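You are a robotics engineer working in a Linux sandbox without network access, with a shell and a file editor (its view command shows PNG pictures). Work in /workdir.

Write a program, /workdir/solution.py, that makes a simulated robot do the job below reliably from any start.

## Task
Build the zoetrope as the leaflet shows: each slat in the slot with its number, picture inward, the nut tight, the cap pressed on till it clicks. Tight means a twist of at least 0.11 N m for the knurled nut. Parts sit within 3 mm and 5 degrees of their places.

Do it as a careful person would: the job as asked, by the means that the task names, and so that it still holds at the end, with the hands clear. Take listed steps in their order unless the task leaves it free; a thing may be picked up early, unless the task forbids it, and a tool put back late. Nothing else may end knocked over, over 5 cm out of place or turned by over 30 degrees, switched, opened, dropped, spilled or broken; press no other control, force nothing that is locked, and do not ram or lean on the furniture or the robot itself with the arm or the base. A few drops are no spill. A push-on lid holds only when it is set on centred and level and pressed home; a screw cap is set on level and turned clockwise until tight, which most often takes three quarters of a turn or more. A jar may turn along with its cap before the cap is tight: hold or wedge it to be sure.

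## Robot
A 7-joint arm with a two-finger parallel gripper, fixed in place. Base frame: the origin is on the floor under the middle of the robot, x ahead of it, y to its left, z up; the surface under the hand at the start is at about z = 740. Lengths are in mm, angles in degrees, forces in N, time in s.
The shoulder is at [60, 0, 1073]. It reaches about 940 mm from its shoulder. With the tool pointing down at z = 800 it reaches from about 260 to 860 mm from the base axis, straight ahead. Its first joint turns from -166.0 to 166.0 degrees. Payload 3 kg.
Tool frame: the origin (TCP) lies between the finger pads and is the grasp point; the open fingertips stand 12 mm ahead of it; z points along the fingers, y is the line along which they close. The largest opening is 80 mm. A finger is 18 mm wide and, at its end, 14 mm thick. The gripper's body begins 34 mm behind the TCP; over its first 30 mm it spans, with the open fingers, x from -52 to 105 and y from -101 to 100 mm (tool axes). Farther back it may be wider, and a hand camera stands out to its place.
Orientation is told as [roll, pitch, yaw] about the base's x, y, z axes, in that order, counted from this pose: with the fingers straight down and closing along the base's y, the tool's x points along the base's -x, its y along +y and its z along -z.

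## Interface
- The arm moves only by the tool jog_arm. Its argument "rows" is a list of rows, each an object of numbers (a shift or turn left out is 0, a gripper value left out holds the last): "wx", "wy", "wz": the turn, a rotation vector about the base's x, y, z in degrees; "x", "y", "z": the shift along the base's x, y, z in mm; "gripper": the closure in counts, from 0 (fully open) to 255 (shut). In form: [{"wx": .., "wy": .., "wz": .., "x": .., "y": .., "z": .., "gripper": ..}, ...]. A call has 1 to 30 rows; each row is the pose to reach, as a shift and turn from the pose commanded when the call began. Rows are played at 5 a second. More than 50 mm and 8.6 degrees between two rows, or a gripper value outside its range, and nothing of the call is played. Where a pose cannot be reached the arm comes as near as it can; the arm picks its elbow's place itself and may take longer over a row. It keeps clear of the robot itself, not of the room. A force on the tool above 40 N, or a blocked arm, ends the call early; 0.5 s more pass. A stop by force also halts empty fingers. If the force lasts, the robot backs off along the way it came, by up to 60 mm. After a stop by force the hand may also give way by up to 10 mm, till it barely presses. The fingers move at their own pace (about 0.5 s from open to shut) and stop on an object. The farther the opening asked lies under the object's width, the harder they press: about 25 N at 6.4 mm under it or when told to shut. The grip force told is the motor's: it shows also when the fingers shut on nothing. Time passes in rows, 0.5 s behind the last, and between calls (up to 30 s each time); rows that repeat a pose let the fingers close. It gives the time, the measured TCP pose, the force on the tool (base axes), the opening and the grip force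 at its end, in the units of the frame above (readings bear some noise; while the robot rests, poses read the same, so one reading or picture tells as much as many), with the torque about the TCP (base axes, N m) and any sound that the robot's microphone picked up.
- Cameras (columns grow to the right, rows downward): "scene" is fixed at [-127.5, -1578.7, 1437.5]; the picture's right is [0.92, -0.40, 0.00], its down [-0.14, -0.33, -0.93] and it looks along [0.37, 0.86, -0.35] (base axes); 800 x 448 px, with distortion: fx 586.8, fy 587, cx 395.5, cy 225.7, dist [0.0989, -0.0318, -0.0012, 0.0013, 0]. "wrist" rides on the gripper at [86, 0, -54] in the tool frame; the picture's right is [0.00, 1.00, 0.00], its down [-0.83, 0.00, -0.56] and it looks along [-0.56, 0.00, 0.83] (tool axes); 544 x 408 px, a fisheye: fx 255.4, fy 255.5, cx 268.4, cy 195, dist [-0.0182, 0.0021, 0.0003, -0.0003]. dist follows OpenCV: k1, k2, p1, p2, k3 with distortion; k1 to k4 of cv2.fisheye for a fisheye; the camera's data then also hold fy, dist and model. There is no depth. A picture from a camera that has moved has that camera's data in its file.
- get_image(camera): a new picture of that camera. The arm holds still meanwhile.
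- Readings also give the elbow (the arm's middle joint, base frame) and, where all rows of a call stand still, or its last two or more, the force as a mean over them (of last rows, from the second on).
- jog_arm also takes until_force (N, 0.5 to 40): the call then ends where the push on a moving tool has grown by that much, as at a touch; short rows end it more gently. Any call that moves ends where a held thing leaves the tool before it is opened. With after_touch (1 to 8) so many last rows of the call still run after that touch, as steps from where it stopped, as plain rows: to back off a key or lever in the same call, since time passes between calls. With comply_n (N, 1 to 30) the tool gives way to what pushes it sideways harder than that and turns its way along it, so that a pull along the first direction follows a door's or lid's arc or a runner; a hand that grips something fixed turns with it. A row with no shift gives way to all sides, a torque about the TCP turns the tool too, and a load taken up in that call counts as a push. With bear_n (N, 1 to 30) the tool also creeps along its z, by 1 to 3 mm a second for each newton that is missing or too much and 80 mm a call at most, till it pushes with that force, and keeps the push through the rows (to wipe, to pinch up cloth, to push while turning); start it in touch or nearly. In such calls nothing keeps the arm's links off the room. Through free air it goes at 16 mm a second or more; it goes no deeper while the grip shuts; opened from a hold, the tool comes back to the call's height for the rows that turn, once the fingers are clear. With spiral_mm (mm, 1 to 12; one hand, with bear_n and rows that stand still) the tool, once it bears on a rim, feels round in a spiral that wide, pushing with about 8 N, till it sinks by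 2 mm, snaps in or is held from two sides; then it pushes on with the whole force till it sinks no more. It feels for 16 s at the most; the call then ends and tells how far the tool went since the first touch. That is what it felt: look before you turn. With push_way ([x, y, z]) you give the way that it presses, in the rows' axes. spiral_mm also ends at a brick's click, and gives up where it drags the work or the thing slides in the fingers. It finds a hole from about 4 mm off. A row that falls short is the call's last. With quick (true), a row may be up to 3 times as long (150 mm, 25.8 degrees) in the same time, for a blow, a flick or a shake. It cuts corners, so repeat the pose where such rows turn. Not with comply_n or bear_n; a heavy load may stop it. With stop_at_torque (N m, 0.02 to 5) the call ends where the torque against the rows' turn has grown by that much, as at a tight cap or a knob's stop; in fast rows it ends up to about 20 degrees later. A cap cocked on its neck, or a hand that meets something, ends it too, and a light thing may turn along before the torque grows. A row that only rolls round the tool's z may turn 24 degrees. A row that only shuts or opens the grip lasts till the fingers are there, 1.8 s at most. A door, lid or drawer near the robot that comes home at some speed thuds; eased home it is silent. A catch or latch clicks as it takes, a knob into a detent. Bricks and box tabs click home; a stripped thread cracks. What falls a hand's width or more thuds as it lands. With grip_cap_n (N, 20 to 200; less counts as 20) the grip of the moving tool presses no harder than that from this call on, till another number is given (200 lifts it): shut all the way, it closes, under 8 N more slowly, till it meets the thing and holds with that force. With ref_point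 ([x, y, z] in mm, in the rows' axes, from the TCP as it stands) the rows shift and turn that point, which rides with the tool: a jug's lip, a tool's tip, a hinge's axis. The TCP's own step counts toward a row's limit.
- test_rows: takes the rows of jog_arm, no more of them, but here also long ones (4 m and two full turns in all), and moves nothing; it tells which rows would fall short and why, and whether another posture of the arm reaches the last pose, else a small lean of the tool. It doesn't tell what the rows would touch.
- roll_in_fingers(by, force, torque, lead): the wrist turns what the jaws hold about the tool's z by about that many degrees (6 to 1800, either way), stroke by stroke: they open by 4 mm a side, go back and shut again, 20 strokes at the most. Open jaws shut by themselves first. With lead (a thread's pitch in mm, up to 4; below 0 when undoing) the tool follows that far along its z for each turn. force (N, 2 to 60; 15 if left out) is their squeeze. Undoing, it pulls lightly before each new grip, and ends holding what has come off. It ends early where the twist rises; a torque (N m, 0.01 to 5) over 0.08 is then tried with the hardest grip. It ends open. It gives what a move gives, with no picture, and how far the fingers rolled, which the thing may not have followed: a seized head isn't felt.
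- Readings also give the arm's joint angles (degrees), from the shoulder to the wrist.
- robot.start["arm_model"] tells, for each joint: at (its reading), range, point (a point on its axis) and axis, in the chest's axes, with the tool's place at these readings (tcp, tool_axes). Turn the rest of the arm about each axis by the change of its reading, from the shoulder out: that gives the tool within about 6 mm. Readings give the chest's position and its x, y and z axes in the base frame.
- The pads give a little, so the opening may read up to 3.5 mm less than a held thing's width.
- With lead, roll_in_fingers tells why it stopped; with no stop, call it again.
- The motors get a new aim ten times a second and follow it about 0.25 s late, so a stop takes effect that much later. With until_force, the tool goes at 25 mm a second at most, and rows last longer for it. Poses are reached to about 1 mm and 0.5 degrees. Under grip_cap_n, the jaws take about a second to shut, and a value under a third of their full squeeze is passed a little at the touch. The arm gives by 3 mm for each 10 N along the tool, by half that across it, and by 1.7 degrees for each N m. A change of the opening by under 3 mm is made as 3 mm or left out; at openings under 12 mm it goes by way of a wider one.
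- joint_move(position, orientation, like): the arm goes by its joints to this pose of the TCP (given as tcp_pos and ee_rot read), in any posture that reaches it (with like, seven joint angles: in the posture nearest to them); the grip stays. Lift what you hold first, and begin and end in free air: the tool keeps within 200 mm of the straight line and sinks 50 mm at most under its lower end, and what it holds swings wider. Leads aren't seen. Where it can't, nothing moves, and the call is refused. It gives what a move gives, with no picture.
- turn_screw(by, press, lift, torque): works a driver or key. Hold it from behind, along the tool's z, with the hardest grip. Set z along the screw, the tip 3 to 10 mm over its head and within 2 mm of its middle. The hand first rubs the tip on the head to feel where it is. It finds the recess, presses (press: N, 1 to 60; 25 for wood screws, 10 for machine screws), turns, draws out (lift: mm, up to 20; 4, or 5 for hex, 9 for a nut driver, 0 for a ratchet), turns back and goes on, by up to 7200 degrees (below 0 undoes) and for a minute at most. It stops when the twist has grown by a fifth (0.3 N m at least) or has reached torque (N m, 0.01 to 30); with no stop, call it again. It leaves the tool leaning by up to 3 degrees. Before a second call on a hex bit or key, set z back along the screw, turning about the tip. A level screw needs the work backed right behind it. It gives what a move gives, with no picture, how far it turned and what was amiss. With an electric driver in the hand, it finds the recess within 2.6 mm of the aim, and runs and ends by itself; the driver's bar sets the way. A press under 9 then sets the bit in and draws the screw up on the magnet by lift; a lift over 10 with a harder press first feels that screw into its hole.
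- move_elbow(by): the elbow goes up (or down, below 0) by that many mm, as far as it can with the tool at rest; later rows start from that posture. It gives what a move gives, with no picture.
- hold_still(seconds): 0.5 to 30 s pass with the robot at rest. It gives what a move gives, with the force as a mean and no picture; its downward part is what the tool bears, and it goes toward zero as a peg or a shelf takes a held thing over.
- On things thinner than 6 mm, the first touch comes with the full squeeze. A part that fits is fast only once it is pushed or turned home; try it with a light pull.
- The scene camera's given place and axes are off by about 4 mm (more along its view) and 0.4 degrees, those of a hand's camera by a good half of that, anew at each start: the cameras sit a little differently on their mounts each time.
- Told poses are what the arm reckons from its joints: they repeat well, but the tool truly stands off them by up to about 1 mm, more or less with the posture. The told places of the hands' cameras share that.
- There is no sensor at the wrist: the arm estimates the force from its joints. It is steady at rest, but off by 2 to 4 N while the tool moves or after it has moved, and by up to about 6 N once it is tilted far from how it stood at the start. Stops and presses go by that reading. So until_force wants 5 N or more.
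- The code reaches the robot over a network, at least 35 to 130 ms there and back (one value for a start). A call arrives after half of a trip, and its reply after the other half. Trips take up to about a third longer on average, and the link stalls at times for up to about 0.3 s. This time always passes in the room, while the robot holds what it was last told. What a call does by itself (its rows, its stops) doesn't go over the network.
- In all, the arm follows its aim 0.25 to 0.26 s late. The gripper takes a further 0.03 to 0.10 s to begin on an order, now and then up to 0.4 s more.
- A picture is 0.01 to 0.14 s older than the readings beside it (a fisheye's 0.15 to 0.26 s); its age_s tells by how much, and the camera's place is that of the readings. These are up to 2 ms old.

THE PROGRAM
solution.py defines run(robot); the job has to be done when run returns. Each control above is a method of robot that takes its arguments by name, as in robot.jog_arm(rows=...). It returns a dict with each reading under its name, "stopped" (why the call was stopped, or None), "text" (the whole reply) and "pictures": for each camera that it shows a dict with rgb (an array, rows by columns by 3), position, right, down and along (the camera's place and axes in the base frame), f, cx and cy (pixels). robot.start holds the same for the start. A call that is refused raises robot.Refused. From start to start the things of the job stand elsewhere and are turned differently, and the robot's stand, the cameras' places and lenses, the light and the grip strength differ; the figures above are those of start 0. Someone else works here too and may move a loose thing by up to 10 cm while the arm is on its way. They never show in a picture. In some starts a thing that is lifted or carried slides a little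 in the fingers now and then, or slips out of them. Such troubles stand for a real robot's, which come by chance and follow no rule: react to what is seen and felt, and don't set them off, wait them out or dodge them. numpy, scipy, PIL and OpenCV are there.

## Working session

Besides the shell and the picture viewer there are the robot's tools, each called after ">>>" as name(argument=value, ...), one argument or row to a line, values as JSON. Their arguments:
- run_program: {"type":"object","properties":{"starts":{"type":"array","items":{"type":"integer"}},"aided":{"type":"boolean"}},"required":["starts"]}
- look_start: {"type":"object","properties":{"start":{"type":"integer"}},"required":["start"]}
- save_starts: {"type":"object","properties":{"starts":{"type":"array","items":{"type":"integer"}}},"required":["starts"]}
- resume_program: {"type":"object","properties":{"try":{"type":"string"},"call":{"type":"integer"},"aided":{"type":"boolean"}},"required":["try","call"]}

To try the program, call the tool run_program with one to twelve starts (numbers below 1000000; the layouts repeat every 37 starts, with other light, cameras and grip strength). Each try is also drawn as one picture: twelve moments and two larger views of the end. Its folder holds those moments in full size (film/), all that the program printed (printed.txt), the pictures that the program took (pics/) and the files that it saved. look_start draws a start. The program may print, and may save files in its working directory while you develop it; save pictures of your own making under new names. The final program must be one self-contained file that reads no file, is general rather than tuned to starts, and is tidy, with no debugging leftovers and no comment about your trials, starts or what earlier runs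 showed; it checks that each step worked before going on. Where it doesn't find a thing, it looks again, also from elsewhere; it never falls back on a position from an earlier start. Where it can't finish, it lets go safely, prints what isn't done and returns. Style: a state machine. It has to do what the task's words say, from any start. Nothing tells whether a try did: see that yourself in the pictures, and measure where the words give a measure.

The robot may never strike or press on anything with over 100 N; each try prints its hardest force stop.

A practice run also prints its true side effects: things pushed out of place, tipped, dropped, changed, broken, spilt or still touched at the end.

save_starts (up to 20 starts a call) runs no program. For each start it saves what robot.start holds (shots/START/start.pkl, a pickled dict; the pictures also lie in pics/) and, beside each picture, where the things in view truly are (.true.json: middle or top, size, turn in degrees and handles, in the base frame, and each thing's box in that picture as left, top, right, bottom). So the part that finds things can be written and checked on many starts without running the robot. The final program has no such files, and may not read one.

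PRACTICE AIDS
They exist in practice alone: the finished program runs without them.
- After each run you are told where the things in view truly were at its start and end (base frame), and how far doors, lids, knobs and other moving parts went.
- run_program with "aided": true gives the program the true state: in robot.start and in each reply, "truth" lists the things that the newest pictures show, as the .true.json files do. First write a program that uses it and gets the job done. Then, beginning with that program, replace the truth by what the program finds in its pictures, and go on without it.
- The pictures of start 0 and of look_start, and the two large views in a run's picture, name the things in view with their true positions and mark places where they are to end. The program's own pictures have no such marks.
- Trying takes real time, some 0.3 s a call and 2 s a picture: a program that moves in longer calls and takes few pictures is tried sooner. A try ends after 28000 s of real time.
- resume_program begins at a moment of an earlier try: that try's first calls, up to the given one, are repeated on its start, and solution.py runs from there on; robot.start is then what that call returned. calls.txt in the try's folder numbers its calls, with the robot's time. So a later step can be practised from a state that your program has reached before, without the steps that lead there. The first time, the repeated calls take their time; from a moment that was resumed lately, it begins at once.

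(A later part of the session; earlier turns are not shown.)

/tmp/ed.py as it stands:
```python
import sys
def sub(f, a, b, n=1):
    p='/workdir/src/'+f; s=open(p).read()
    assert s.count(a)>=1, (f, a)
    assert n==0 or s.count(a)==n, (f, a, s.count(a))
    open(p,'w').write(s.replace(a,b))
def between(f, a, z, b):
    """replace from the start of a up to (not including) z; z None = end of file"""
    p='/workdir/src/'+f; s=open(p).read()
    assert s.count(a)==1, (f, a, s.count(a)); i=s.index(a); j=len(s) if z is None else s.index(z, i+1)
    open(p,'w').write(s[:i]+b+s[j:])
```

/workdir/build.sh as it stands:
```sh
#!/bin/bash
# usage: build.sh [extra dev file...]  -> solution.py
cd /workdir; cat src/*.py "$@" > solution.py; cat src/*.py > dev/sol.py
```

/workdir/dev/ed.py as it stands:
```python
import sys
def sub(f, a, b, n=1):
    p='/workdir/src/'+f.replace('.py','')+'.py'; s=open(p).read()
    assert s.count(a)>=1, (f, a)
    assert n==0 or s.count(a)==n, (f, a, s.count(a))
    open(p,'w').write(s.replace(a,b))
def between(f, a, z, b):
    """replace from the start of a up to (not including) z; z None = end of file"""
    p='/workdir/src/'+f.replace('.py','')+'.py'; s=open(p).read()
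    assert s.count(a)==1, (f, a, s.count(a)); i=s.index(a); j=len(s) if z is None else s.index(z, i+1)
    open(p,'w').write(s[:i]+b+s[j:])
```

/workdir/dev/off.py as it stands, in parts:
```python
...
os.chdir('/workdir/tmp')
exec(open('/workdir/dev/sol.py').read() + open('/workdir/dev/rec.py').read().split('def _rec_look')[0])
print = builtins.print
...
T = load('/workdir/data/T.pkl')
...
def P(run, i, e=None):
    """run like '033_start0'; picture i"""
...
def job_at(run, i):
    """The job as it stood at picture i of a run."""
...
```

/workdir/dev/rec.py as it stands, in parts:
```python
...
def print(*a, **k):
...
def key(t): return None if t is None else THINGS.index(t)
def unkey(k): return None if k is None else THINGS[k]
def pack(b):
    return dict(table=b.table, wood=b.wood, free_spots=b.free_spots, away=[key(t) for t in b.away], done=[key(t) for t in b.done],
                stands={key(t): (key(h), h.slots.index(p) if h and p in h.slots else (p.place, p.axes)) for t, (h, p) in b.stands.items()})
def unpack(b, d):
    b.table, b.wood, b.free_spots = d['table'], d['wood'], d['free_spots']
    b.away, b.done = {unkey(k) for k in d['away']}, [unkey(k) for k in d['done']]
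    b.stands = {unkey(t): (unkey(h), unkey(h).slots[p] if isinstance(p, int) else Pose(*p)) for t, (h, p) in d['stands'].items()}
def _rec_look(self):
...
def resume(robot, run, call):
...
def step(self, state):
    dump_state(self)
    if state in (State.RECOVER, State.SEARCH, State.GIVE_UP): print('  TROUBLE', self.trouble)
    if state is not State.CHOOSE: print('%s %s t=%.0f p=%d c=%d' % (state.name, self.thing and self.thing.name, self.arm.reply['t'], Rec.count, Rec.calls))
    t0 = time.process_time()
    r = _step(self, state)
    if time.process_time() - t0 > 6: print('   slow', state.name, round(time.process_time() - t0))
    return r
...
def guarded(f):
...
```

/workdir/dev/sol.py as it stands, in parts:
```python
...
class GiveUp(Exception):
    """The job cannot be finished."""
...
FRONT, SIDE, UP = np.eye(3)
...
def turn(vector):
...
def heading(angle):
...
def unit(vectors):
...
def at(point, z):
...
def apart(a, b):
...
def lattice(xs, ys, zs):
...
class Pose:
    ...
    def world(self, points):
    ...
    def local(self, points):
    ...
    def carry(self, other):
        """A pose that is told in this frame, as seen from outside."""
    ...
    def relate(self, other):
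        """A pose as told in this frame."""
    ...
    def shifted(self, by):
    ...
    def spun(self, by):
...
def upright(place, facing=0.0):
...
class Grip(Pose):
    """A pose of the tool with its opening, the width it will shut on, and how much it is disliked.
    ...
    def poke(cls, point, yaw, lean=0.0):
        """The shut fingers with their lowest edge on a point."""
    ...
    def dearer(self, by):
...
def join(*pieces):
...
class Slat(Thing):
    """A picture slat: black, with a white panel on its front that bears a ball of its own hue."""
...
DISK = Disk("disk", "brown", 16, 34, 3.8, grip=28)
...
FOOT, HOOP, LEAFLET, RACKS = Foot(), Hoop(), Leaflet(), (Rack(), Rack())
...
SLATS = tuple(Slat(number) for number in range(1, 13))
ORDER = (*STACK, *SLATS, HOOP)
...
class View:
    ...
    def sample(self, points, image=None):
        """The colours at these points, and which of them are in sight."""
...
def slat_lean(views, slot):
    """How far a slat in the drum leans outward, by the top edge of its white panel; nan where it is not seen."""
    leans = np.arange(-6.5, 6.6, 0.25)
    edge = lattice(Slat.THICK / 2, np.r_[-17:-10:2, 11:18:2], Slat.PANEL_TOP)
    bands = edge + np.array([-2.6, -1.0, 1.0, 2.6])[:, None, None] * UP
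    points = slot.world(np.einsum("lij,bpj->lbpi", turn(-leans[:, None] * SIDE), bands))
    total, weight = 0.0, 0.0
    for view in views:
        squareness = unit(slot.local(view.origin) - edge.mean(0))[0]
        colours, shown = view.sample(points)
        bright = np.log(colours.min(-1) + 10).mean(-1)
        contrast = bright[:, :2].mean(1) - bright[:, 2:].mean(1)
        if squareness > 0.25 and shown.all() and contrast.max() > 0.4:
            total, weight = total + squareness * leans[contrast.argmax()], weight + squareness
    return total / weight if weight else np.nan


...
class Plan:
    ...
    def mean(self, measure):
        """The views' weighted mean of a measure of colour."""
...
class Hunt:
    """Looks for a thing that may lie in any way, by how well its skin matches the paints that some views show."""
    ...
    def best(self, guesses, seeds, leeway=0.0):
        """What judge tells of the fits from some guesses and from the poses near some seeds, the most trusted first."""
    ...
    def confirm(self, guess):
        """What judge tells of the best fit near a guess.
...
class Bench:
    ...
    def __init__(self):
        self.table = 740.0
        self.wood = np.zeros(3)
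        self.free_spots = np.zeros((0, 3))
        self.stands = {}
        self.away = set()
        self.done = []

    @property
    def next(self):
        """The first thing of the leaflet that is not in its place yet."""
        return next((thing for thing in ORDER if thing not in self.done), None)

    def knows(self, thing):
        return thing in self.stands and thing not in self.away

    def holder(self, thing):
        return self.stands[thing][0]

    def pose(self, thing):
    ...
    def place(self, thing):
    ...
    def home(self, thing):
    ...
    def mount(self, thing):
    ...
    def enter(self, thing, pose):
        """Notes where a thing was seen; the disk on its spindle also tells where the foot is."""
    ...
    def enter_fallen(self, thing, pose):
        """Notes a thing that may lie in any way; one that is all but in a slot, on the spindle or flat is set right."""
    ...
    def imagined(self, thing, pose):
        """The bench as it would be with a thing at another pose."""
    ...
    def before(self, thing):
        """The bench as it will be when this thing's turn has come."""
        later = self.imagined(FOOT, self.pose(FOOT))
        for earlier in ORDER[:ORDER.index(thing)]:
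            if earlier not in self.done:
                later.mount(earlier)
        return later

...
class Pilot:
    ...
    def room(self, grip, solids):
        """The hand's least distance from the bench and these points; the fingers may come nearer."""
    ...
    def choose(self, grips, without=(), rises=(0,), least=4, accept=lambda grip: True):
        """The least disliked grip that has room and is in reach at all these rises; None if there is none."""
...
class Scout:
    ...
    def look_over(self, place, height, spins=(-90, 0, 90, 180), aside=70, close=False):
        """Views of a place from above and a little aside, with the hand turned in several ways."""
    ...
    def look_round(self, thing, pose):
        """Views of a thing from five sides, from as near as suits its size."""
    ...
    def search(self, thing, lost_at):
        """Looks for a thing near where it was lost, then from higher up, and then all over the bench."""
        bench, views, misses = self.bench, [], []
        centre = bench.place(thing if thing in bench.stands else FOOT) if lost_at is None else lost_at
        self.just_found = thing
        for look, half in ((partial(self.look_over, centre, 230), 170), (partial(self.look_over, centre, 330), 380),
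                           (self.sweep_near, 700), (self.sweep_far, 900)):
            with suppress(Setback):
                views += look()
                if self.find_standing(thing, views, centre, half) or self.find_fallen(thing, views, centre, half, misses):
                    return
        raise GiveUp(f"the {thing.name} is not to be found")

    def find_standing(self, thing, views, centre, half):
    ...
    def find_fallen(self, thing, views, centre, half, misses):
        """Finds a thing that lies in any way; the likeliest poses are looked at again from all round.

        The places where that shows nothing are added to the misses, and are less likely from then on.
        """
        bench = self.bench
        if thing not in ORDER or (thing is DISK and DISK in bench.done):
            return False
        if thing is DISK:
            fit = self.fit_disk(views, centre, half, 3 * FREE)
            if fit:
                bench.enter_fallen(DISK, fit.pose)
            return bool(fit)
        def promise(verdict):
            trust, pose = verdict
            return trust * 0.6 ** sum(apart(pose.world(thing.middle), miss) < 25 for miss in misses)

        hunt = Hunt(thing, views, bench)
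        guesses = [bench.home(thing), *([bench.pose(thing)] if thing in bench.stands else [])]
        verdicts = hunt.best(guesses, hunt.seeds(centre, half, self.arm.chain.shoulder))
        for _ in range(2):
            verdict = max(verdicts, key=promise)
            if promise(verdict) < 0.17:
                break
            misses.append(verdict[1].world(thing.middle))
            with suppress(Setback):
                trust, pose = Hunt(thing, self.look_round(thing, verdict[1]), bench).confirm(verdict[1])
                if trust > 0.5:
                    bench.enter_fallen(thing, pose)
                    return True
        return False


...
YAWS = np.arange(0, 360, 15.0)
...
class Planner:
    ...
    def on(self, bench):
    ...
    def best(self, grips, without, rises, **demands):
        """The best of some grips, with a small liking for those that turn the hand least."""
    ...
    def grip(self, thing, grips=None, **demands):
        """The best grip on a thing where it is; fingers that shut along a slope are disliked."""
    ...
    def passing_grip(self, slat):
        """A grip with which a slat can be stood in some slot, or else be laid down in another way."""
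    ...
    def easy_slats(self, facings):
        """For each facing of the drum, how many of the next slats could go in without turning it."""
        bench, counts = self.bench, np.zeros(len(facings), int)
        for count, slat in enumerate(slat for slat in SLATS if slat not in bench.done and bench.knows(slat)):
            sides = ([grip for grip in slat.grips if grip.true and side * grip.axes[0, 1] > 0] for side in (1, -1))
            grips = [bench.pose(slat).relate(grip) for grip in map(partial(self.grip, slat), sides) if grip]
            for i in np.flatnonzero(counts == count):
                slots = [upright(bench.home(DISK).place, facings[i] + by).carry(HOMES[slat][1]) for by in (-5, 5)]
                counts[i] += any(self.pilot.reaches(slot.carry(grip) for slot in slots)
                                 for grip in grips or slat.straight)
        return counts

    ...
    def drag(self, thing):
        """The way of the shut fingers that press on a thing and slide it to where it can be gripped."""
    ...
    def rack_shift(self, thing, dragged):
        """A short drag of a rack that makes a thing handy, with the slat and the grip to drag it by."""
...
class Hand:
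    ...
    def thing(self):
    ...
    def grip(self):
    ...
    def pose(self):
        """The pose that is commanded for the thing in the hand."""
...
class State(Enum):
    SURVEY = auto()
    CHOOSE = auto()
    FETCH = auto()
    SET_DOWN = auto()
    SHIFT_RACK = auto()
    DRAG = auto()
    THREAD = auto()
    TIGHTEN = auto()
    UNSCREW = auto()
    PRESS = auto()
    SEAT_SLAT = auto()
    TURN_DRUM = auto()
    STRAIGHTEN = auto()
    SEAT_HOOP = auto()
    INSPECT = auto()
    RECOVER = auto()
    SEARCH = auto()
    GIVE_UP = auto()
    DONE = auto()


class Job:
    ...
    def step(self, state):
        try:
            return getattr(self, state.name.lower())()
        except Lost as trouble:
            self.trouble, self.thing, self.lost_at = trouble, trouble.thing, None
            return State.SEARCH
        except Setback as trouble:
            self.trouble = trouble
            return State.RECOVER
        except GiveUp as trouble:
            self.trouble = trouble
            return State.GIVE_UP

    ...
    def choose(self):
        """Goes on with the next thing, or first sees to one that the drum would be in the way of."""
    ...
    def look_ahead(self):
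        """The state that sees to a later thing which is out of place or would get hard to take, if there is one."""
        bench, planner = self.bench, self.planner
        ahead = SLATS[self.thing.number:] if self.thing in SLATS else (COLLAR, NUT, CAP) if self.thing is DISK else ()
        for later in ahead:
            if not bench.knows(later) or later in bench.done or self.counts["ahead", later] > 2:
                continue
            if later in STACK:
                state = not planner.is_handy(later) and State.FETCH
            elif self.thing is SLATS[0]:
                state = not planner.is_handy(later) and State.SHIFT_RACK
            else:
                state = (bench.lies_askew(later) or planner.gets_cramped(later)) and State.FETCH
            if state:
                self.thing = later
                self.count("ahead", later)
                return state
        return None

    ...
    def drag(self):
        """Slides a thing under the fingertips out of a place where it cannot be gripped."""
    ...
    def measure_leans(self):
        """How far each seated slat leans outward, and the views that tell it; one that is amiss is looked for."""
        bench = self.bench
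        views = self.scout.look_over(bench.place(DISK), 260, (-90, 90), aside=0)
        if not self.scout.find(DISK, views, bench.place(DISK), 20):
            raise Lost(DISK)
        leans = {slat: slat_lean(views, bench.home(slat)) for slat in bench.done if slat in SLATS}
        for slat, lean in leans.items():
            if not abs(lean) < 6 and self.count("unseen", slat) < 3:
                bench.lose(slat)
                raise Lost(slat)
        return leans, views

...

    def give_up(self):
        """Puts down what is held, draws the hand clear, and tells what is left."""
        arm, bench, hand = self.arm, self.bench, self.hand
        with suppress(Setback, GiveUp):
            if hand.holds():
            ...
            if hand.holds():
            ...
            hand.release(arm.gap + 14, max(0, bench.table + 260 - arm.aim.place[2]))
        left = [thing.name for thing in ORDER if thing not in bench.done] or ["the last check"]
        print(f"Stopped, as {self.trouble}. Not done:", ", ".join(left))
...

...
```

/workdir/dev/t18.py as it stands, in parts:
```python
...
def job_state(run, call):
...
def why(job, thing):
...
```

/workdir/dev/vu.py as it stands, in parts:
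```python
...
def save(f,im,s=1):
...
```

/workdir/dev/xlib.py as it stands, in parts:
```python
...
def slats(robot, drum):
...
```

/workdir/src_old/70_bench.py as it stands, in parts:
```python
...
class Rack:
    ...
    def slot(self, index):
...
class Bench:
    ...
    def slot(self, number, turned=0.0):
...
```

View /workdir/tmp/a.png

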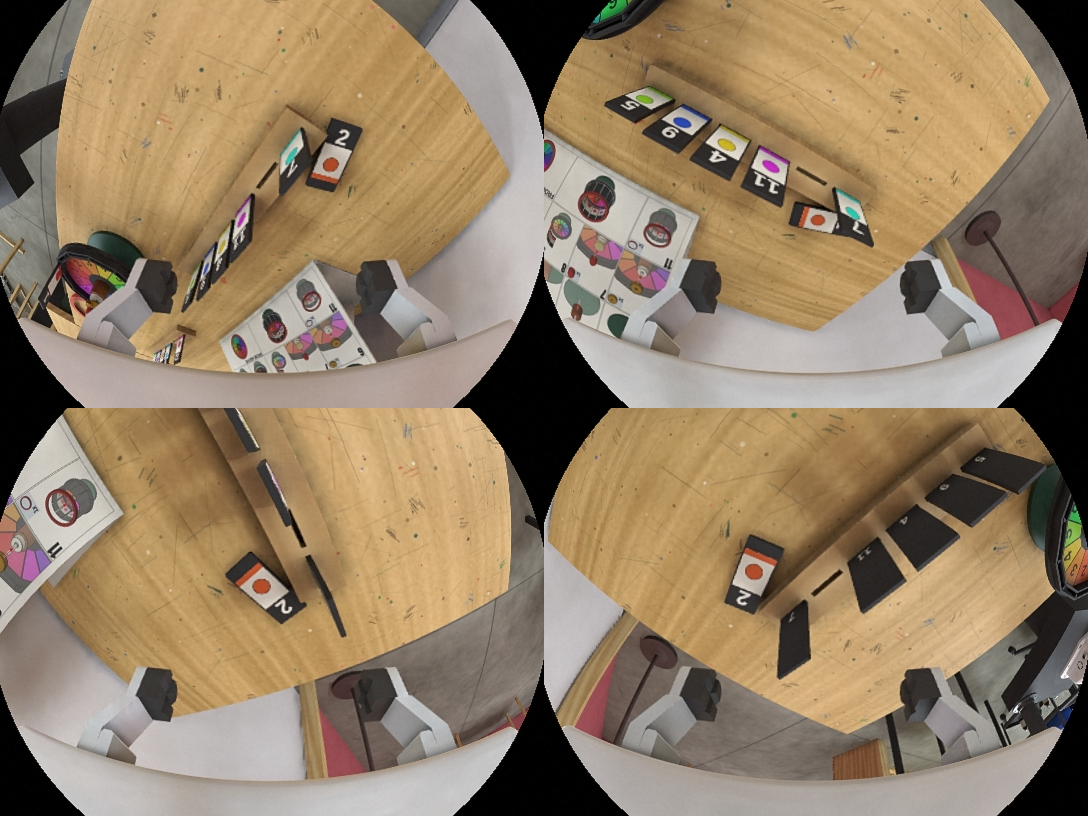

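View /workdir/tmp/b.png

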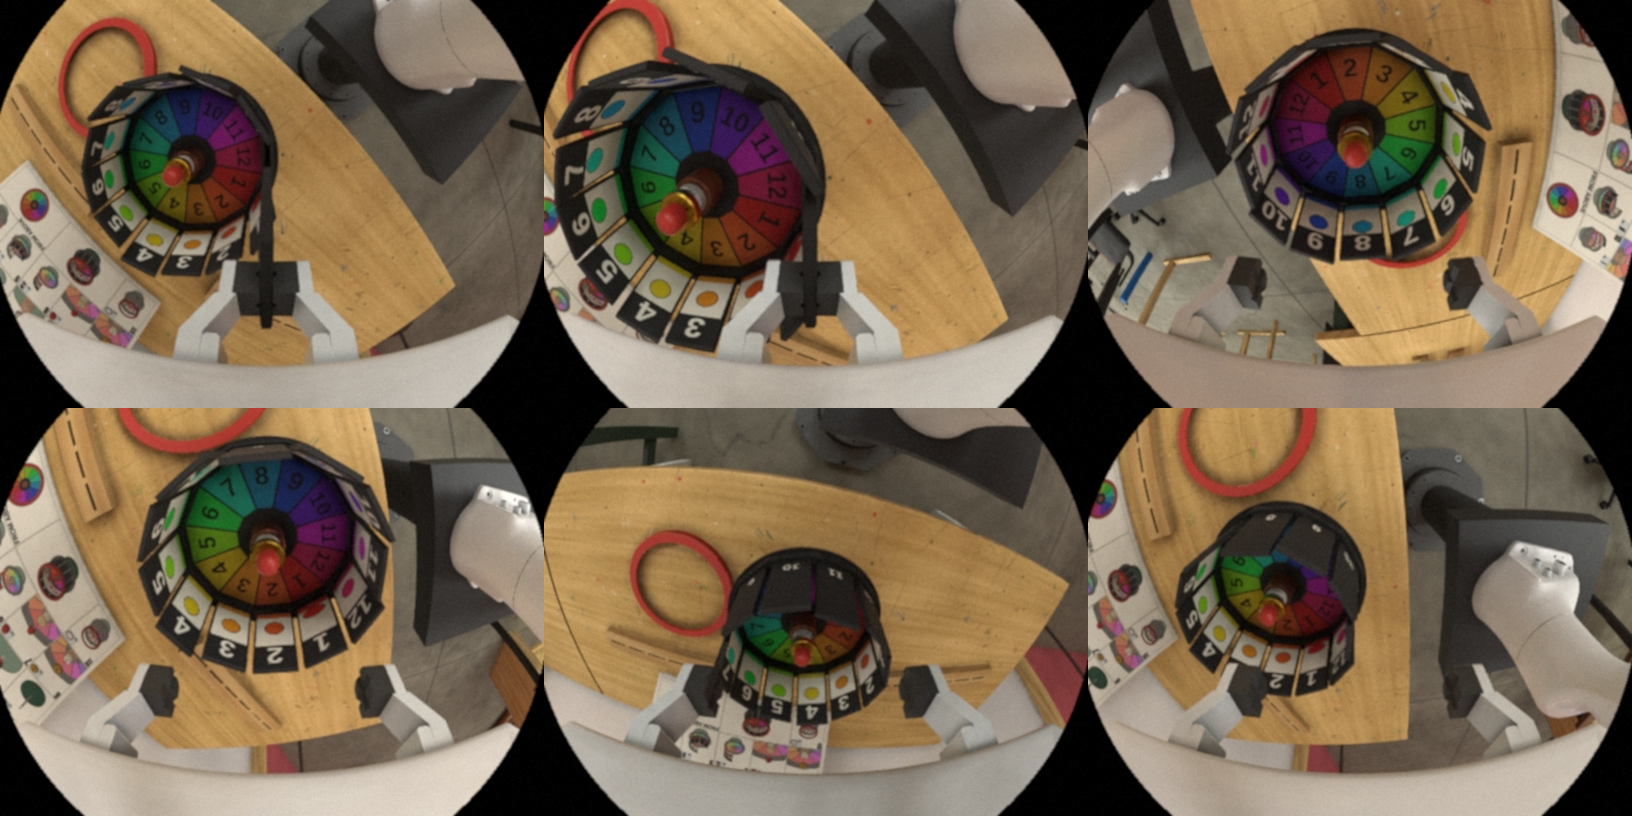

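```bash
cd /workdir/dev; grep -n "" ../runs/054_start139/log.txt | sed -n '100,112p' | cut -c1-200; cat > t41.py <<E
from t18 import *
for i in (106,107,108,109):
    v=P('054_start139',i); j=job_at('054_start139',i)
    print(i, v.origin)
vs=[P('054_start139',i) for i in (106,107)]; j=job_at('054_start139',108)
print([round(slat_lean(vs,j.bench.home(s)),1) for s in SLATS])
vs=[P('054_start139',i) for i in (108,109)]; j=job_at('054_start139',110)
print([round(slat_lean(vs,j.bench.home(s)),1) for s in SLATS])
for v in vs: print([round(slat_lean([v],j.bench.home(s)),1) for s in SLATS])
print([(t['centre'],t.get('tilt')) for t in vs[0].truth if 'slat' in t['name']])
print(j.bench.home(SLATS[10]).place)
job=job_state('054_start140',333); why(job, job.thing)
E
python3 t41.py
```

```text
100:SEAT_SLAT slat 12 t=1205 p=104 c=719
101:   HAND slat 12 p 104 off [ 4.4 -0.5 -2.4] tilt 1 gap 5.0
102:   HAND slat 12 p 105 off [ 4.1 -0.5 -1.9] tilt 1 gap 5.0
103:STRAIGHTEN hoop t=1224 p=106 c=733
104:   leans [ 4.  -0.8  0.2  4.  -3.6 -3.5 -3.7 -4.   0.   3.2  3.5 -0.5] p 108
105:STRAIGHTEN hoop t=1319 p=108 c=796
106:  TROUBLE the slat 11 is not where it was
107:SEARCH slat 11 t=1330 p=110 c=804
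108:   hunt p114 0.42 0.42 0.31 0.31 0.28 0.28 0.24 [314. -82. 866.] tilt 2 true tilt 4 err [-3.  2.  4.]
109:   ! refused 822 joint_move it found no way there; nothing moved {'position': [281.0, -115.0, 1016.0], 'orientation': [0.0, 0.0, 12.0], 'like': [-27.0, -57.0, 0.0, 173.0, 0.0, 64.0, -40.0]}
110:   hunt p118 0.46 0.34 0.33 0.26 [314. -82. 868.] tilt 3 true tilt 4 err [-3.  2.  6.]
111:   confirm 0.46 [314. -82. 868.] tilt 3 true tilt 4 err [-3.  2.  6.]
112:   hunt p122 0.33 0.32 0.32 0.31 [369. -34. 811.] tilt 94 true tilt 0 err [ -4. -17. -51.]
106 [ 425.33  -18.52 1056.08]
107 [ 375.14 -180.36 1055.68]
108 [ 425.12  -19.12 1056.18]
109 [ 375.74 -180.25 1056.57]
[np.float64(4.0), np.float64(-0.8), np.float64(0.2), np.float64(4.0), np.float64(-3.6), np.float64(-3.5), np.float64(-3.7), np.float64(-4.0), np.float64(0.0), np.float64(3.2), np.float64(3.5), np.float64(-0.5)]
[np.float64(0.0), np.float64(0.2), np.float64(0.5), np.float64(4.2), np.float64(0.5), np.float64(0.5), np.float64(0.2), np.float64(-3.7), np.float64(0.0), np.float64(-1.0), nan, np.float64(-0.5)]
[nan, nan, nan, nan, np.float64(0.5), np.float64(0.5), np.float64(0.2), np.float64(-3.7), np.float64(0.0), np.float64(-1.0), nan, nan]
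[np.float64(0.0), np.float64(0.2), np.float64(0.5), np.float64(4.2), np.float64(0.5), np.float64(0.5), nan, nan, nan, nan, nan, np.float64(-0.5)]
[([373.0, -17.0, 862.0], 0), ([418.0, -14.0, 862.0], 0), ([459.0, -34.0, 862.0], 0), ([487.0, -71.0, 862.0], 4), ([487.0, -118.0, 862.0], 0), ([467.0, -159.0, 862.0], 0), ([428.0, -184.0, 862.0], 0), ([384.0, -183.0, 862.0], 4), ([342.0, -166.0, 862.0], 0), ([318.0, -128.0, 862.0], 0), ([317.0, -84.0, 862.0], 4), ([335.0, -42.0, 862.0], 0)]
[314.63 -82.33 814.12]
slat 2 [243.26 830.35 742.05] [[ 0.    0.49 -0.87]
 [-0.    0.87  0.49]
 [ 1.   -0.    0.  ]]
   (False, 66, 18, [False, False], [np.float64(0.0), np.float64(35.6), np.float64(0.0), np.float64(16.1)], [False, False])
   (False, 72, 18, [False, False], [np.float64(0.0), np.float64(41.8), np.float64(0.0), np.float64(20.5)], [False, False])
   (False, 76, 18, [False, False], [np.float64(0.0), np.float64(48.3), np.float64(0.0), np.float64(17.1)], [False, False])
   (False, 86, 18, [False, False], [np.float64(0.0), np.float64(49.9), np.float64(0.0), np.float64(23.3)], [False, False])
   (False, 94, 18, [False, False], [np.float64(0.0), np.float64(49.9), np.float64(0.0), np.float64(30.0)], [False, False])
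   (False, 70, 1, [False, False], [np.float64(0.0), np.float64(34.5), np.float64(0.0), np.float64(18.6)], [False, False])
   (False, 77, 1, [False, False], [np.float64(0.0), np.float64(35.0), np.float64(0.0), np.float64(19.2)], [False, False])
   (False, 80, 1, [False, False], [np.float64(0.0), np.float64(47.4), np.float64(0.0), np.float64(18.6)], [False, False])
   (False, 90, 1, [False, False], [np.float64(0.0), np.float64(55.0), np.float64(0.0), np.float64(26.4)], [False, False])
   (False, 98, 1, [False, False], [np.float64(0.0), np.float64(55.4), np.float64(6.6), np.float64(35.7)], [False, False])
   (False, 60, 42, [False, False], [np.float64(0.0), np.float64(38.3), np.float64(0.0), np.float64(9.9)], [False, False])
   (False, 68, 42, [False, False], [np.float64(0.0), np.float64(40.3), np.float64(9.7), np.float64(20.5)], [False, False])
   (False, 70, 42, [False, False], [np.float64(0.0), np.float64(38.0), np.float64(0.0), np.float64(6.4)], [False, False])
   (False, 80, 42, [False, False], [np.float64(0.0), np.float64(36.8), np.float64(0.0), np.float64(14.7)], [False, False])
   (False, 88, 42, [False, False], [np.float64(0.0), np.float64(36.7), np.float64(0.0), np.float64(16.7)], [False, False])
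   (False, 62, 34, [False, False], [np.float64(0.0), np.float64(38.3), np.float64(0.0), np.float64(12.3)], [False, False])
   (False, 68, 34, [False, False], [np.float64(0.0), np.float64(42.3), np.float64(5.6), np.float64(20.5)], [False, False])
   (False, 72, 34, [False, False], [np.float64(0.0), np.float64(42.3), np.float64(0.0), np.float64(10.5)], [False, False])
   (False, 82, 34, [False, False], [np.float64(0.0), np.float64(41.7), np.float64(0.0), np.float64(17.0)], [False, False])
   (False, 90, 34, [False, False], [np.float64(0.0), np.float64(41.8), np.float64(0.0), np.float64(21.8)], [False, False])
   (False, 64, 22, [False, False], [np.float64(0.0), np.float64(36.1), np.float64(0.0), np.float64(15.3)], [False, False])
   (False, 72, 22, [False, False], [np.float64(0.0), np.float64(42.6), np.float64(0.0), np.float64(20.5)], [False, False])
   (False, 74, 22, [False, False], [np.float64(0.0), np.float64(48.1), np.float64(0.0), np.float64(16.5)], [False, False])
   (False, 84, 22, [False, False], [np.float64(0.0), np.float64(48.1), np.float64(0.0), np.float64(21.7)], [False, False])
   (False, 92, 22, [False, False], [np.float64(0.0), np.float64(48.1), np.float64(0.0), np.float64(28.1)], [False, False])
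   (False, 70, 1, [False, False], [np.float64(0.0), np.float64(34.5), np.float64(0.0), np.float64(18.6)], [False, False])
   (False, 77, 1, [False, False], [np.float64(0.0), np.float64(35.0), np.float64(0.0), np.float64(19.2)], [False, False])
   (False, 80, 1, [False, False], [np.float64(0.0), np.float64(47.4), np.float64(0.0), np.float64(18.6)], [False, False])
   (False, 90, 1, [False, False], [np.float64(0.0), np.float64(55.0), np.float64(0.0), np.float64(26.4)], [False, False])
   (False, 98, 1, [False, False], [np.float64(0.0), np.float64(55.4), np.float64(6.6), np.float64(35.7)], [False, False])
   (False, 76, 25, [False, False], [np.float64(0.0), np.float64(43.1), np.float64(0.0), np.float64(16.2)], [False, False])
   (False, 83, 25, [False, False], [np.float64(0.0), np.float64(34.6), np.float64(0.0), np.float64(15.0)], [False, False])
   (False, 86, 25, [False, False], [np.float64(0.0), np.float64(52.7), np.float64(0.0), np.float64(25.1)], [False, False])
   (False, 96, 25, [False, False], [np.float64(0.0), np.float64(48.8), np.float64(0.0), np.float64(30.2)], [False, False])
   (False, 104, 25, [False, False], [np.float64(0.0), np.float64(46.7), np.float64(0.0), np.float64(26.7)], [False, False])
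```

```bash
cd /workdir/dev; cat > t41.py <<E
from t18 import *
vs=[P('054_start139',i) for i in (106,107,108,109)]; j=job_at('054_start139',110)
def dbg(view, slot):
    leans = np.arange(-6.5, 6.6, 0.25)
    edge = lattice(Slat.THICK / 2, np.r_[-17:-10:2, 11:18:2], Slat.PANEL_TOP)
    bands = edge + np.array([-2.6, -1.0, 1.0, 2.6])[:, None, None] * UP
    points = slot.world(np.einsum("lij,bpj->lbpi", turn(-leans[:, None] * SIDE), bands))
    squareness = unit(slot.local(view.origin) - edge.mean(0))[0]
    colours, shown = view.sample(points)
    bright = np.log(colours.min(-1) + 10).mean(-1)
    contrast = bright[:, :2].mean(1) - bright[:, 2:].mean(1)
    return '%.2f/%d/%.2f/%.1f' % (squareness, shown.all(), contrast.max(), leans[contrast.argmax()])
for v in vs: print(' '.join(dbg(v, j.bench.home(s)) for s in SLATS))
job=job_state('054_start140',333); b=job.bench
import time
for s in SLATS[2:]: b.mount(s)
t=time.time(); print(job.planner.passing_grip(SLATS[1])); w=job.planner.drag(SLATS[1]); print(w and [(x.place, round(180-x.tilt)) for x in w], time.time()-t)
print(b.pose(RACKS[0]).place, b.pose(RACKS[0]).facing, b.pose(RACKS[1]).place, b.pose(LEAFLET).place, b.pose(LEAFLET).facing)
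E
python3 t41.py
```

```text
0.09/1/0.38/4.0 0.00/1/0.11/3.5 0.05/1/0.14/0.8 0.19/1/0.72/4.2 0.37/1/0.70/-3.5 0.53/1/0.89/-3.5 0.65/1/0.94/-3.8 0.69/1/0.91/-4.0 0.67/1/0.97/0.0 0.58/1/0.77/3.5 0.43/1/0.61/3.5 0.25/1/0.29/-0.2
0.64/1/1.01/4.0 0.69/1/1.04/-0.8 0.67/1/1.06/0.0 0.58/1/1.08/4.0 0.44/1/0.79/-4.0 0.26/1/0.39/-4.0 0.09/1/0.04/3.2 0.01/1/0.17/-6.5 0.05/1/0.10/0.5 0.19/1/0.42/4.0 0.36/1/0.56/3.8 0.53/1/0.63/-0.5
0.09/1/0.16/-0.2 0.01/1/0.15/5.5 0.05/1/0.16/0.8 0.19/1/0.71/4.2 0.37/1/0.84/0.5 0.53/1/0.97/0.5 0.64/1/0.99/0.2 0.69/1/0.96/-3.8 0.67/1/0.96/0.0 0.58/1/0.72/-1.0 0.43/1/0.40/-4.2 0.25/1/0.30/-0.2
0.64/1/0.98/0.0 0.69/1/1.05/0.2 0.67/1/1.01/0.5 0.58/1/1.05/4.2 0.43/1/0.92/0.5 0.25/1/0.64/0.5 0.09/1/0.20/0.5 0.01/1/0.18/-6.5 0.05/1/0.08/0.5 0.19/1/0.21/-0.5 0.37/1/0.35/-4.0 0.53/1/0.58/-0.5
None
None 1.4054310321807861
[294.48 690.1  739.55] -136.33886667878963 [744.04 304.6  739.55] [575.18 637.72 739.55] -134.0692765783431
```

```bash
cd /workdir/dev; cat > t41.py <<E
from t18 import *
def dbg(self, thing):
        c=Counter()
        bench, pose = self.bench, self.bench.pose(thing)
        points, solids = pose.world(thing.points), bench.solids((thing,))
        low, inside = cKDTree(solids[solids[:, 2] < bench.table + 30, :2]), cKDTree(bench.free_spots[:, :2])
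        tops = (at(spot, points[np.hypot(*(points - spot).T[:2]) < 15, 2].max())
                for spot in pose.world(thing.middle * [[1], [0.4], [1.6]]))
        pokes = [Grip.poke(top, yaw, lean).dearer(apart(top, pose.world(thing.middle)) / 3)
                 for top, yaw, lean in product(tops, YAWS, (0, 15, -15, 30, -30, 45))]
        p=self.best(pokes,(thing,),(0,30)); print('poke', p and (p.place, 180-p.tilt))
        pivot = upright(pose.world(thing.middle))
        for length, spin, direction in product((25, 50, 80, 120, 170), (0, 40, -40, 80, -80), range(0, 360, 30)):
            moves = [pivot.shifted(share * length * heading(direction)).spun(share * spin)
                     for share in np.linspace(0, 1, length // 20 + 3)]
            way = [move.carry(pivot.relate(pose)) for move in moves]
            crowding = [(low.query(step.world(thing.points)[:, :2])[0] < 9).sum() for step in way]
            outside = inside.query([move.place[:2] for move in moves])[0]
            if crowding[-1] or np.diff(crowding).max() > 0: c['crowd']+=1; continue
            o = outside[-1] > max(20, outside[0])
            g = self.on(bench.imagined(thing, way[-1])).grip(thing, filter(from_above, thing.grips), least=6)
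            c[o, bool(g)]+=1
            if g: print(length, spin, direction, outside[[0,-1]], g.cost, 180-g.tilt)
        print(c)
job=job_state('054_start140',333); b=job.bench
dbg(job.planner, SLATS[1])
for s in SLATS[2:]: b.mount(s)
dbg(job.planner, SLATS[1])
E
python3 t41.py
```

```text
poke None
80 80 0 [33.83 15.16] 116.41322983669528 33.99999999999994
120 80 0 [33.83 10.74] 84.64201216352157 33.99999999999994
Counter({'crowd': 190, (np.True_, False): 85, (np.False_, False): 23, (np.False_, True): 2})
poke (array([244.52, 831.62, 759.44]), 30.0)
80 80 0 [33.83 15.16] 82.71701031648468 33.99999999999994
120 80 0 [33.83 10.74] 62.6211310754993 33.99999999999994
Counter({'crowd': 190, (np.True_, False): 85, (np.False_, False): 23, (np.False_, True): 2})
```

```bash
cd /workdir/dev; python3 - <<E
from ed import *
sub('50_edges', 'contrast.max() > 0.4:', 'contrast.max() > 0.3:')
sub('90_job', '''        leans = {slat: slat_lean(views, bench.home(slat)) for slat in bench.done if slat in SLATS}
        for slat, lean in leans.items():
''', '''        homes = {slat: bench.home(slat) for slat in bench.done if slat in SLATS}
        if not all(abs(slat_lean(views, home)) < 6 for home in homes.values()):
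            views += self.scout.look_over(bench.place(DISK), 260, (0, 180), aside=0)
        leans = {slat: slat_lean(views, home) for slat, home in homes.items()}
        for slat, lean in leans.items():
''')
sub('90_job', '''            self.trouble = trouble
            return State.GIVE_UP
''', '''            self.trouble = trouble
            return State.POSTPONE
''')
sub('90_job', '''    GIVE_UP = auto()
''', '''    POSTPONE = auto()
    GIVE_UP = auto()
''')
sub('90_job', '''    def give_up(self):
''', '''    def postpone(self):
        """Leaves a slat that cannot be had till the others are out of its way."""
        bench = self.bench
        if self.thing not in SLATS or self.hand.thing:
            return State.GIVE_UP
        bench.postponed.add(self.thing)
        return State.GIVE_UP if bench.next in (*bench.postponed, HOOP) else State.CHOOSE

    def give_up(self):
''')
sub('90_job', 'if not bench.knows(later) or later in bench.done or self.counts["ahead", later] > 2:', 'if not bench.knows(later) or later in (*bench.done, *bench.postponed) or self.counts["ahead", later] > 2:')
sub('70_bench', '''        self.done = []

    @property
    def next(self):
        """The first thing of the leaflet that is not in its place yet."""
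        return next((thing for thing in ORDER if thing not in self.done), None)
''', '''        self.done = []
        self.postponed = set()

    @property
    def left(self):
        """The things that are not in their places yet, in the leaflet's order but for postponed slats."""
        things = (thing for thing in ORDER if thing not in self.done)
        return sorted(things, key=lambda thing: (thing is HOOP, thing in self.postponed))

    @property
    def next(self):
        return next(iter(self.left), None)
''')
sub('70_bench', '''        for earlier in ORDER[:ORDER.index(thing)]:
            if earlier not in self.done:
                later.mount(earlier)
''', '''        for earlier in ORDER[:ORDER.index(thing)]:
            if earlier not in (*self.done, *self.postponed):
                later.mount(earlier)
''')
sub('80_plan', 'enumerate(slat for slat in SLATS if slat not in bench.done and bench.knows(slat))', 'enumerate(slat for slat in bench.left if slat in SLATS and bench.knows(slat))')
sub('80_plan', '(0, 40, -40, 80, -80), range(0, 360, 30))', '(0, 40, -40, 80, -80), YAWS)')
sub('90_job', 'left = [thing.name for thing in ORDER if thing not in bench.done] or', 'left = [thing.name for thing in bench.left] or')
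sub('78_scout', '''        """Looks for a thing near where it was lost, then from higher up, and then all over the bench."""
''', '''        """Looks for a thing near where it was lost, then from higher up, and then all over the bench.

        If it shows clearly nowhere, it may be half hidden at the place that looked most like it.
        """
''')
sub('78_scout', '''        raise GiveUp(f"the {thing.name} is not to be found")
''', '''        trust, pose = max(misses, key=lambda miss: miss[0], default=(0, None))
        if trust < 0.38:
            raise GiveUp(f"the {thing.name} is not to be found")
        bench.enter_fallen(thing, pose)
''')
sub('78_scout', '''        The places where that shows nothing are added to the misses, and are less likely from then on.
''', '''        Those that do not stand up to that are added to the misses, and are less likely from then on.
''')
sub('78_scout', '''            return trust * 0.6 ** sum(apart(pose.world(thing.middle), miss) < 25 for miss in misses)
''', '''            return trust * 0.6 ** sum(apart(pose.world(thing.middle), miss.world(thing.middle)) < 25
                                      for _, miss in misses)
''')
sub('78_scout', '''            misses.append(verdict[1].world(thing.middle))
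            with suppress(Setback):
                trust, pose = Hunt(thing, self.look_round(thing, verdict[1]), bench).confirm(verdict[1])
                if trust > 0.5:
                    bench.enter_fallen(thing, pose)
                    return True
        return False
''', '''            misses.append((0, verdict[1]))
            with suppress(Setback):
                trust, pose = Hunt(thing, self.look_round(thing, verdict[1]), bench).confirm(verdict[1])
                if trust > 0.5:
                    bench.enter_fallen(thing, pose)
                    return True
                if trust > 0.38:
                    misses[-1] = trust, pose
        return False
''')
E
cd ..; python3 - <<E
s=open('dev/rec.py').read()
s=s.replace("done=[key(t) for t in b.done],","done=[key(t) for t in b.done], postponed=[key(t) for t in b.postponed],")
s=s.replace("    b.stands = {unkey","    b.postponed = {unkey(k) for k in d.get('postponed', [])}\n    b.stands = {unkey")
s=s.replace("(State.RECOVER, State.SEARCH, State.GIVE_UP)","(State.RECOVER, State.SEARCH, State.GIVE_UP, State.POSTPONE)")
open('dev/rec.py','w').write(s)
E
./build.sh; cd dev; cat y9.py; cat > t41.py <<E
from t18 import *
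job=job_state('054_start140',333); b=job.bench
for k in (0,1):
    t=time.time(); w=job.planner.drag(SLATS[1]); print(w and [(x.place, round(180-x.tilt)) for x in w], time.time()-t)
    for s in SLATS[2:]: b.mount(s)
E
python3 t41.py
```

```text
def run(robot):
    start = int(re.search(r'start(\d+)', os.path.basename(os.getcwd()))[1])
    Rec.budget = 450
    if start == 111:
        job = resume(robot, '044_start111', 187)
        _w = job.hand.wring
        job.hand.wring = lambda twist: _w(twist) and job.count('sabotage') > 3
        _choose = job.choose
        job.choose = lambda: State.DONE if NUT in job.bench.done else _choose()
        guarded(lambda: job.run(State.TIGHTEN))
    else:
        job = resume(robot, '042_start2', 703)
        thing = job.thing = SLATS[8]; job.bench.done.remove(thing); job.bench.away.discard(thing)
        _choose = job.choose
        job.choose = lambda: State.DONE if thing in job.bench.done else _choose()
        job.scout.just_found = thing
        guarded(lambda: job.run(State.FETCH))
import re
None 1.3661854267120361
None 2.22920823097229
```

```bash
cd /workdir/dev; cat > t41.py <<E
from t18 import *
def dbg(self, thing):
        c=Counter()
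        bench, pose = self.bench, self.bench.pose(thing)
        points, solids = pose.world(thing.points), bench.solids((thing,))
        low, inside = cKDTree(solids[solids[:, 2] < bench.table + 30, :2]), cKDTree(bench.free_spots[:, :2])
        pivot = upright(pose.world(thing.middle))
        for length, spin, direction in product((25, 50, 80, 120, 170), (0, 40, -40, 80, -80), YAWS):
            moves = [pivot.shifted(share * length * heading(direction)).spun(share * spin)
                     for share in np.linspace(0, 1, length // 20 + 3)]
            way = [move.carry(pivot.relate(pose)) for move in moves]
            crowding = [(low.query(step.world(thing.points)[:, :2])[0] < 9).sum() for step in way]
            outside = inside.query([move.place[:2] for move in moves])[0]
            o = outside[-1] > max(20, outside[0])
            if o: continue
            g = self.on(bench.imagined(thing, way[-1])).grip(thing, filter(from_above, thing.grips), least=6)
            if g: print(length, spin, direction, np.array(crowding), round(g.cost), round(180-g.tilt), round(self.pilot.room(g, solids),1))
job=job_state('054_start140',333); b=job.bench
for s in SLATS[2:]: b.mount(s)
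dbg(job.planner, SLATS[1])
im=np.full((900,1100,3),255,np.uint8)
for p in b.solids(): cv2.circle(im,(int(p[0]),int(1000-p[1])),1,(0,0,0),-1)
for p in b.free_spots: cv2.circle(im,(int(p[0]),int(1000-p[1])),1,(0,200,0),-1)
cv2.circle(im,(60,1000),794,(255,0,0),1); cv2.circle(im,(60,1000),878,(255,0,0),1)
save('/workdir/tmp/a.png',im)
E
python3 t41.py
```

```text
25 80 270.0 [ 6 34 58 70] 133 34 6.4
25 80 345.0 [ 6 20 28 26] 126 34 6.2
50 40 210.0 [ 6 28 50 72 88] 114 34 6.2
50 40 225.0 [  6  30  66  96 110] 106 42 7.6
50 80 0.0 [ 6 12  8  2  0] 125 42 6.3
50 80 330.0 [ 6 20 24 26 24] 121 34 9.4
50 80 345.0 [ 6 12 14 12  4] 115 42 10.6
80 40 225.0 [  6  32  64  96 120 120 104] 64 34 21.3
80 80 0.0 [6 6 4 0 0 0 0] 83 34 15.8
80 80 225.0 [  6  34  70  96 112 106 100] 70 34 23.0
80 80 240.0 [  6  38  74 100 114 112 108] 70 34 23.0
80 80 255.0 [  6  34  74  94 110 108 106] 102 34 8.7
80 80 330.0 [ 6 14 16 18 18 14 12] 100 34 16.0
80 80 345.0 [ 6 10  8  4  2  0  0] 87 34 18.8
120 40 240.0 [  6  38  84 120 140 128  98  70  46] 63 34 23.0
120 40 255.0 [  6  36  80 118 134 136 116  90  66] 70 34 23.0
120 40 330.0 [6 8 6 6 2 2 2 0 0] 99 34 16.8
120 80 0.0 [6 4 2 0 0 0 0 0 0] 63 34 23.0
120 80 15.0 [6 2 0 0 0 0 0 0 0] 85 42 13.4
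120 80 240.0 [  6  40  82 114 124 112  92  70  50] 63 34 23.0
120 80 255.0 [  6  38  82 108 122 118 106  84  70] 63 34 23.0
120 80 270.0 [  6  38  70  94 108 116 112 112  98] 70 34 23.0
120 80 330.0 [ 6 12 12 10 10  6  6  0  0] 91 34 23.0
120 80 345.0 [6 6 6 2 0 0 0 0 0] 76 34 19.6
170 0 240.0 [  6  42  94 140 148 124  72  22   0   0   0] 68 34 19.0
170 0 255.0 [  6  40  94 138 154 142 108  60  20   0   0] 76 34 14.8
170 40 240.0 [  6  42  94 134 138 112  74  40  14   2   0] 63 34 23.0
170 40 255.0 [  6  44  92 130 146 134  98  66  40  18   2] 63 34 23.0
170 40 270.0 [  6  38  80 112 134 142 134 106  82  60  40] 63 34 23.0
170 40 330.0 [6 8 6 2 2 0 0 0 0 2 8] 90 34 17.2
170 40 345.0 [ 6  4  0  0  0  0  0  0  6 22 50] 81 34 15.4
170 -40 240.0 [  6  40  94 142 154 126  72  20   0   0   0] 97 34 14.8
170 -40 255.0 [  6  42  96 144 154 154 108  60  16   2   0] 97 34 14.8
170 80 240.0 [  6  42  94 130 130 102  74  50  28   0   0] 63 34 23.0
170 80 255.0 [  6  40  92 122 132 114  94  68  48  28   6] 63 34 23.0
170 80 330.0 [ 6 10  8  6  6  4  2  0  0  6  8] 83 34 23.0
170 80 345.0 [ 6  6  2  0  0  0  0  0  0  8 28] 63 34 23.0
170 -80 240.0 [  6  44 100 142 148 120  74  36  14   2   0] 93 34 23.0
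170 -80 255.0 [  6  42  88 142 154 140 104  66  38  18   4] 99 34 17.5
```

View /workdir/tmp/a.png

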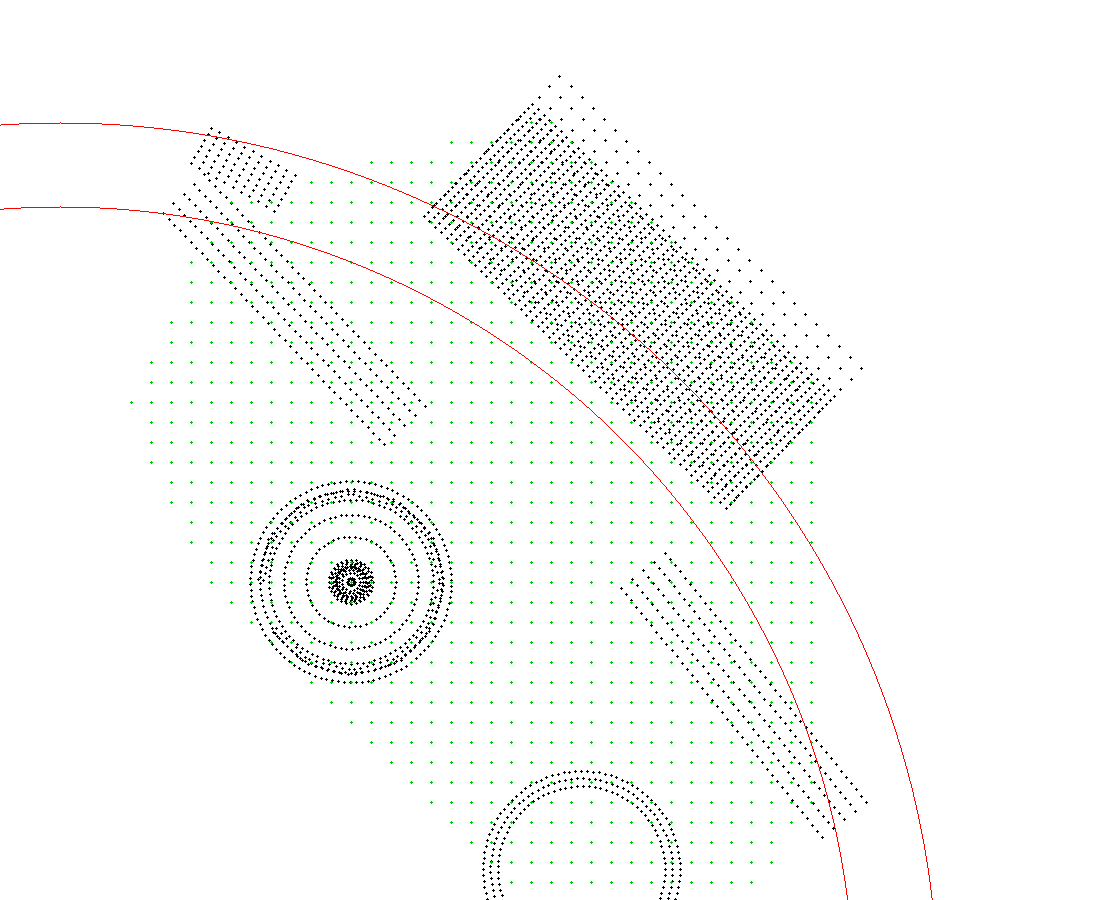

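```bash
cd /workdir/dev; python3 - <<E
from ed import *
between('80_plan', '    def drag(self, thing):', '    def rack_shift(', '''    def slides(self, thing):
        """The ways, shortest first, along which a lying thing can slide to where it can be gripped, as its poses."""
        bench, pose = self.bench, self.bench.pose(thing)
        solids, pivot = bench.solids((thing,)), upright(pose.world(thing.middle))
        low, inside = cKDTree(solids[solids[:, 2] < bench.table + 30, :2]), cKDTree(bench.free_spots[:, :2])
        for length, spin, direction in product((25, 50, 80, 120, 170), (0, 40, -40, 80, -80), YAWS):
            way = [pivot.shifted(share * length * heading(direction)).spun(share * spin).carry(pivot.relate(pose))
                   for share in np.linspace(0, 1, length // 20 + 3)]
            crowding = [(low.query(step.world(thing.points)[:, :2])[0] < 9).sum() for step in way]
            outside = inside.query([step.world(thing.middle)[:2] for step in way])[0]
            if (not crowding[-1] and np.diff(crowding).max() <= 0 and outside[-1] <= max(20, outside[0])
                    and self.on(bench.imagined(thing, way[-1])).grip(thing, filter(from_above, thing.grips), least=14)):
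                yield way

    def drag(self, thing):
        """The way of the shut fingers that press on a thing and slide it all the way, or else half of it for now."""
        pose = self.bench.pose(thing)
        points = pose.world(thing.points)
        tops = (at(spot, points[np.hypot(*(points - spot).T[:2]) < 15, 2].max())
                for spot in pose.world(thing.middle * [[1], [0.4], [1.6]]))
        pokes = [Grip.poke(top, yaw, lean).dearer(apart(top, pose.world(thing.middle)) / 3)
                 for top, yaw, lean in product(tops, YAWS, (0, 15, -15, 30, -30, 45))]
        ways = list(islice(self.slides(thing), 20))
        for way in ways + [way[:len(way) // 2 + 1] for way in ways]:
            poke = self.best(pokes, (thing,), (0, 30), accept=lambda poke: all(
                self.pilot.choose([step.carry(pose.relate(poke))], (thing,)) for step in way[::-1]))
            if poke:
                return [step.carry(pose.relate(poke)) for step in way]
        return None

''')
E
cd ..; ./build.sh; cd dev; cat > t41.py <<E
from t18 import *
job=job_state('054_start140',333); b=job.bench; thing=SLATS[1]
for k in (0,1,2):
    t=time.time(); w=job.planner.drag(SLATS[1]); print(w and [(x.place, round(180-x.tilt), round(x.facing)) for x in w], time.time()-t)
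    if w: b.enter(thing, w[-1].carry(w[0].relate(b.pose(thing))))
    for s in SLATS[2:]: b.mount(s)
E
python3 t41.py
cat > y11.py <<E


def run(robot):
    job = resume(robot, '054_start140', 333)
    job.scout.just_found = job.thing
    guarded(lambda: job.run(State.DRAG))
E
cd ..; ./build.sh dev/rec.py dev/y11.py
```

```text
None 1.437030553817749
[(array([244.52, 831.62, 759.44]), 30, 45), (array([257.53, 831.88, 759.44]), 30, 58), (array([270.49, 832.05, 759.44]), 30, 72), (array([283.41, 832.14, 759.44]), 30, 85)] 2.4198215007781982
[(array([256.49, 825.99, 759.44]), 30, 30), (array([265.44, 815.77, 759.44]), 30, 43), (array([275.73, 806.11, 759.44]), 30, 57), (array([287.21, 797.31, 759.44]), 30, 70)] 3.329026460647583
```

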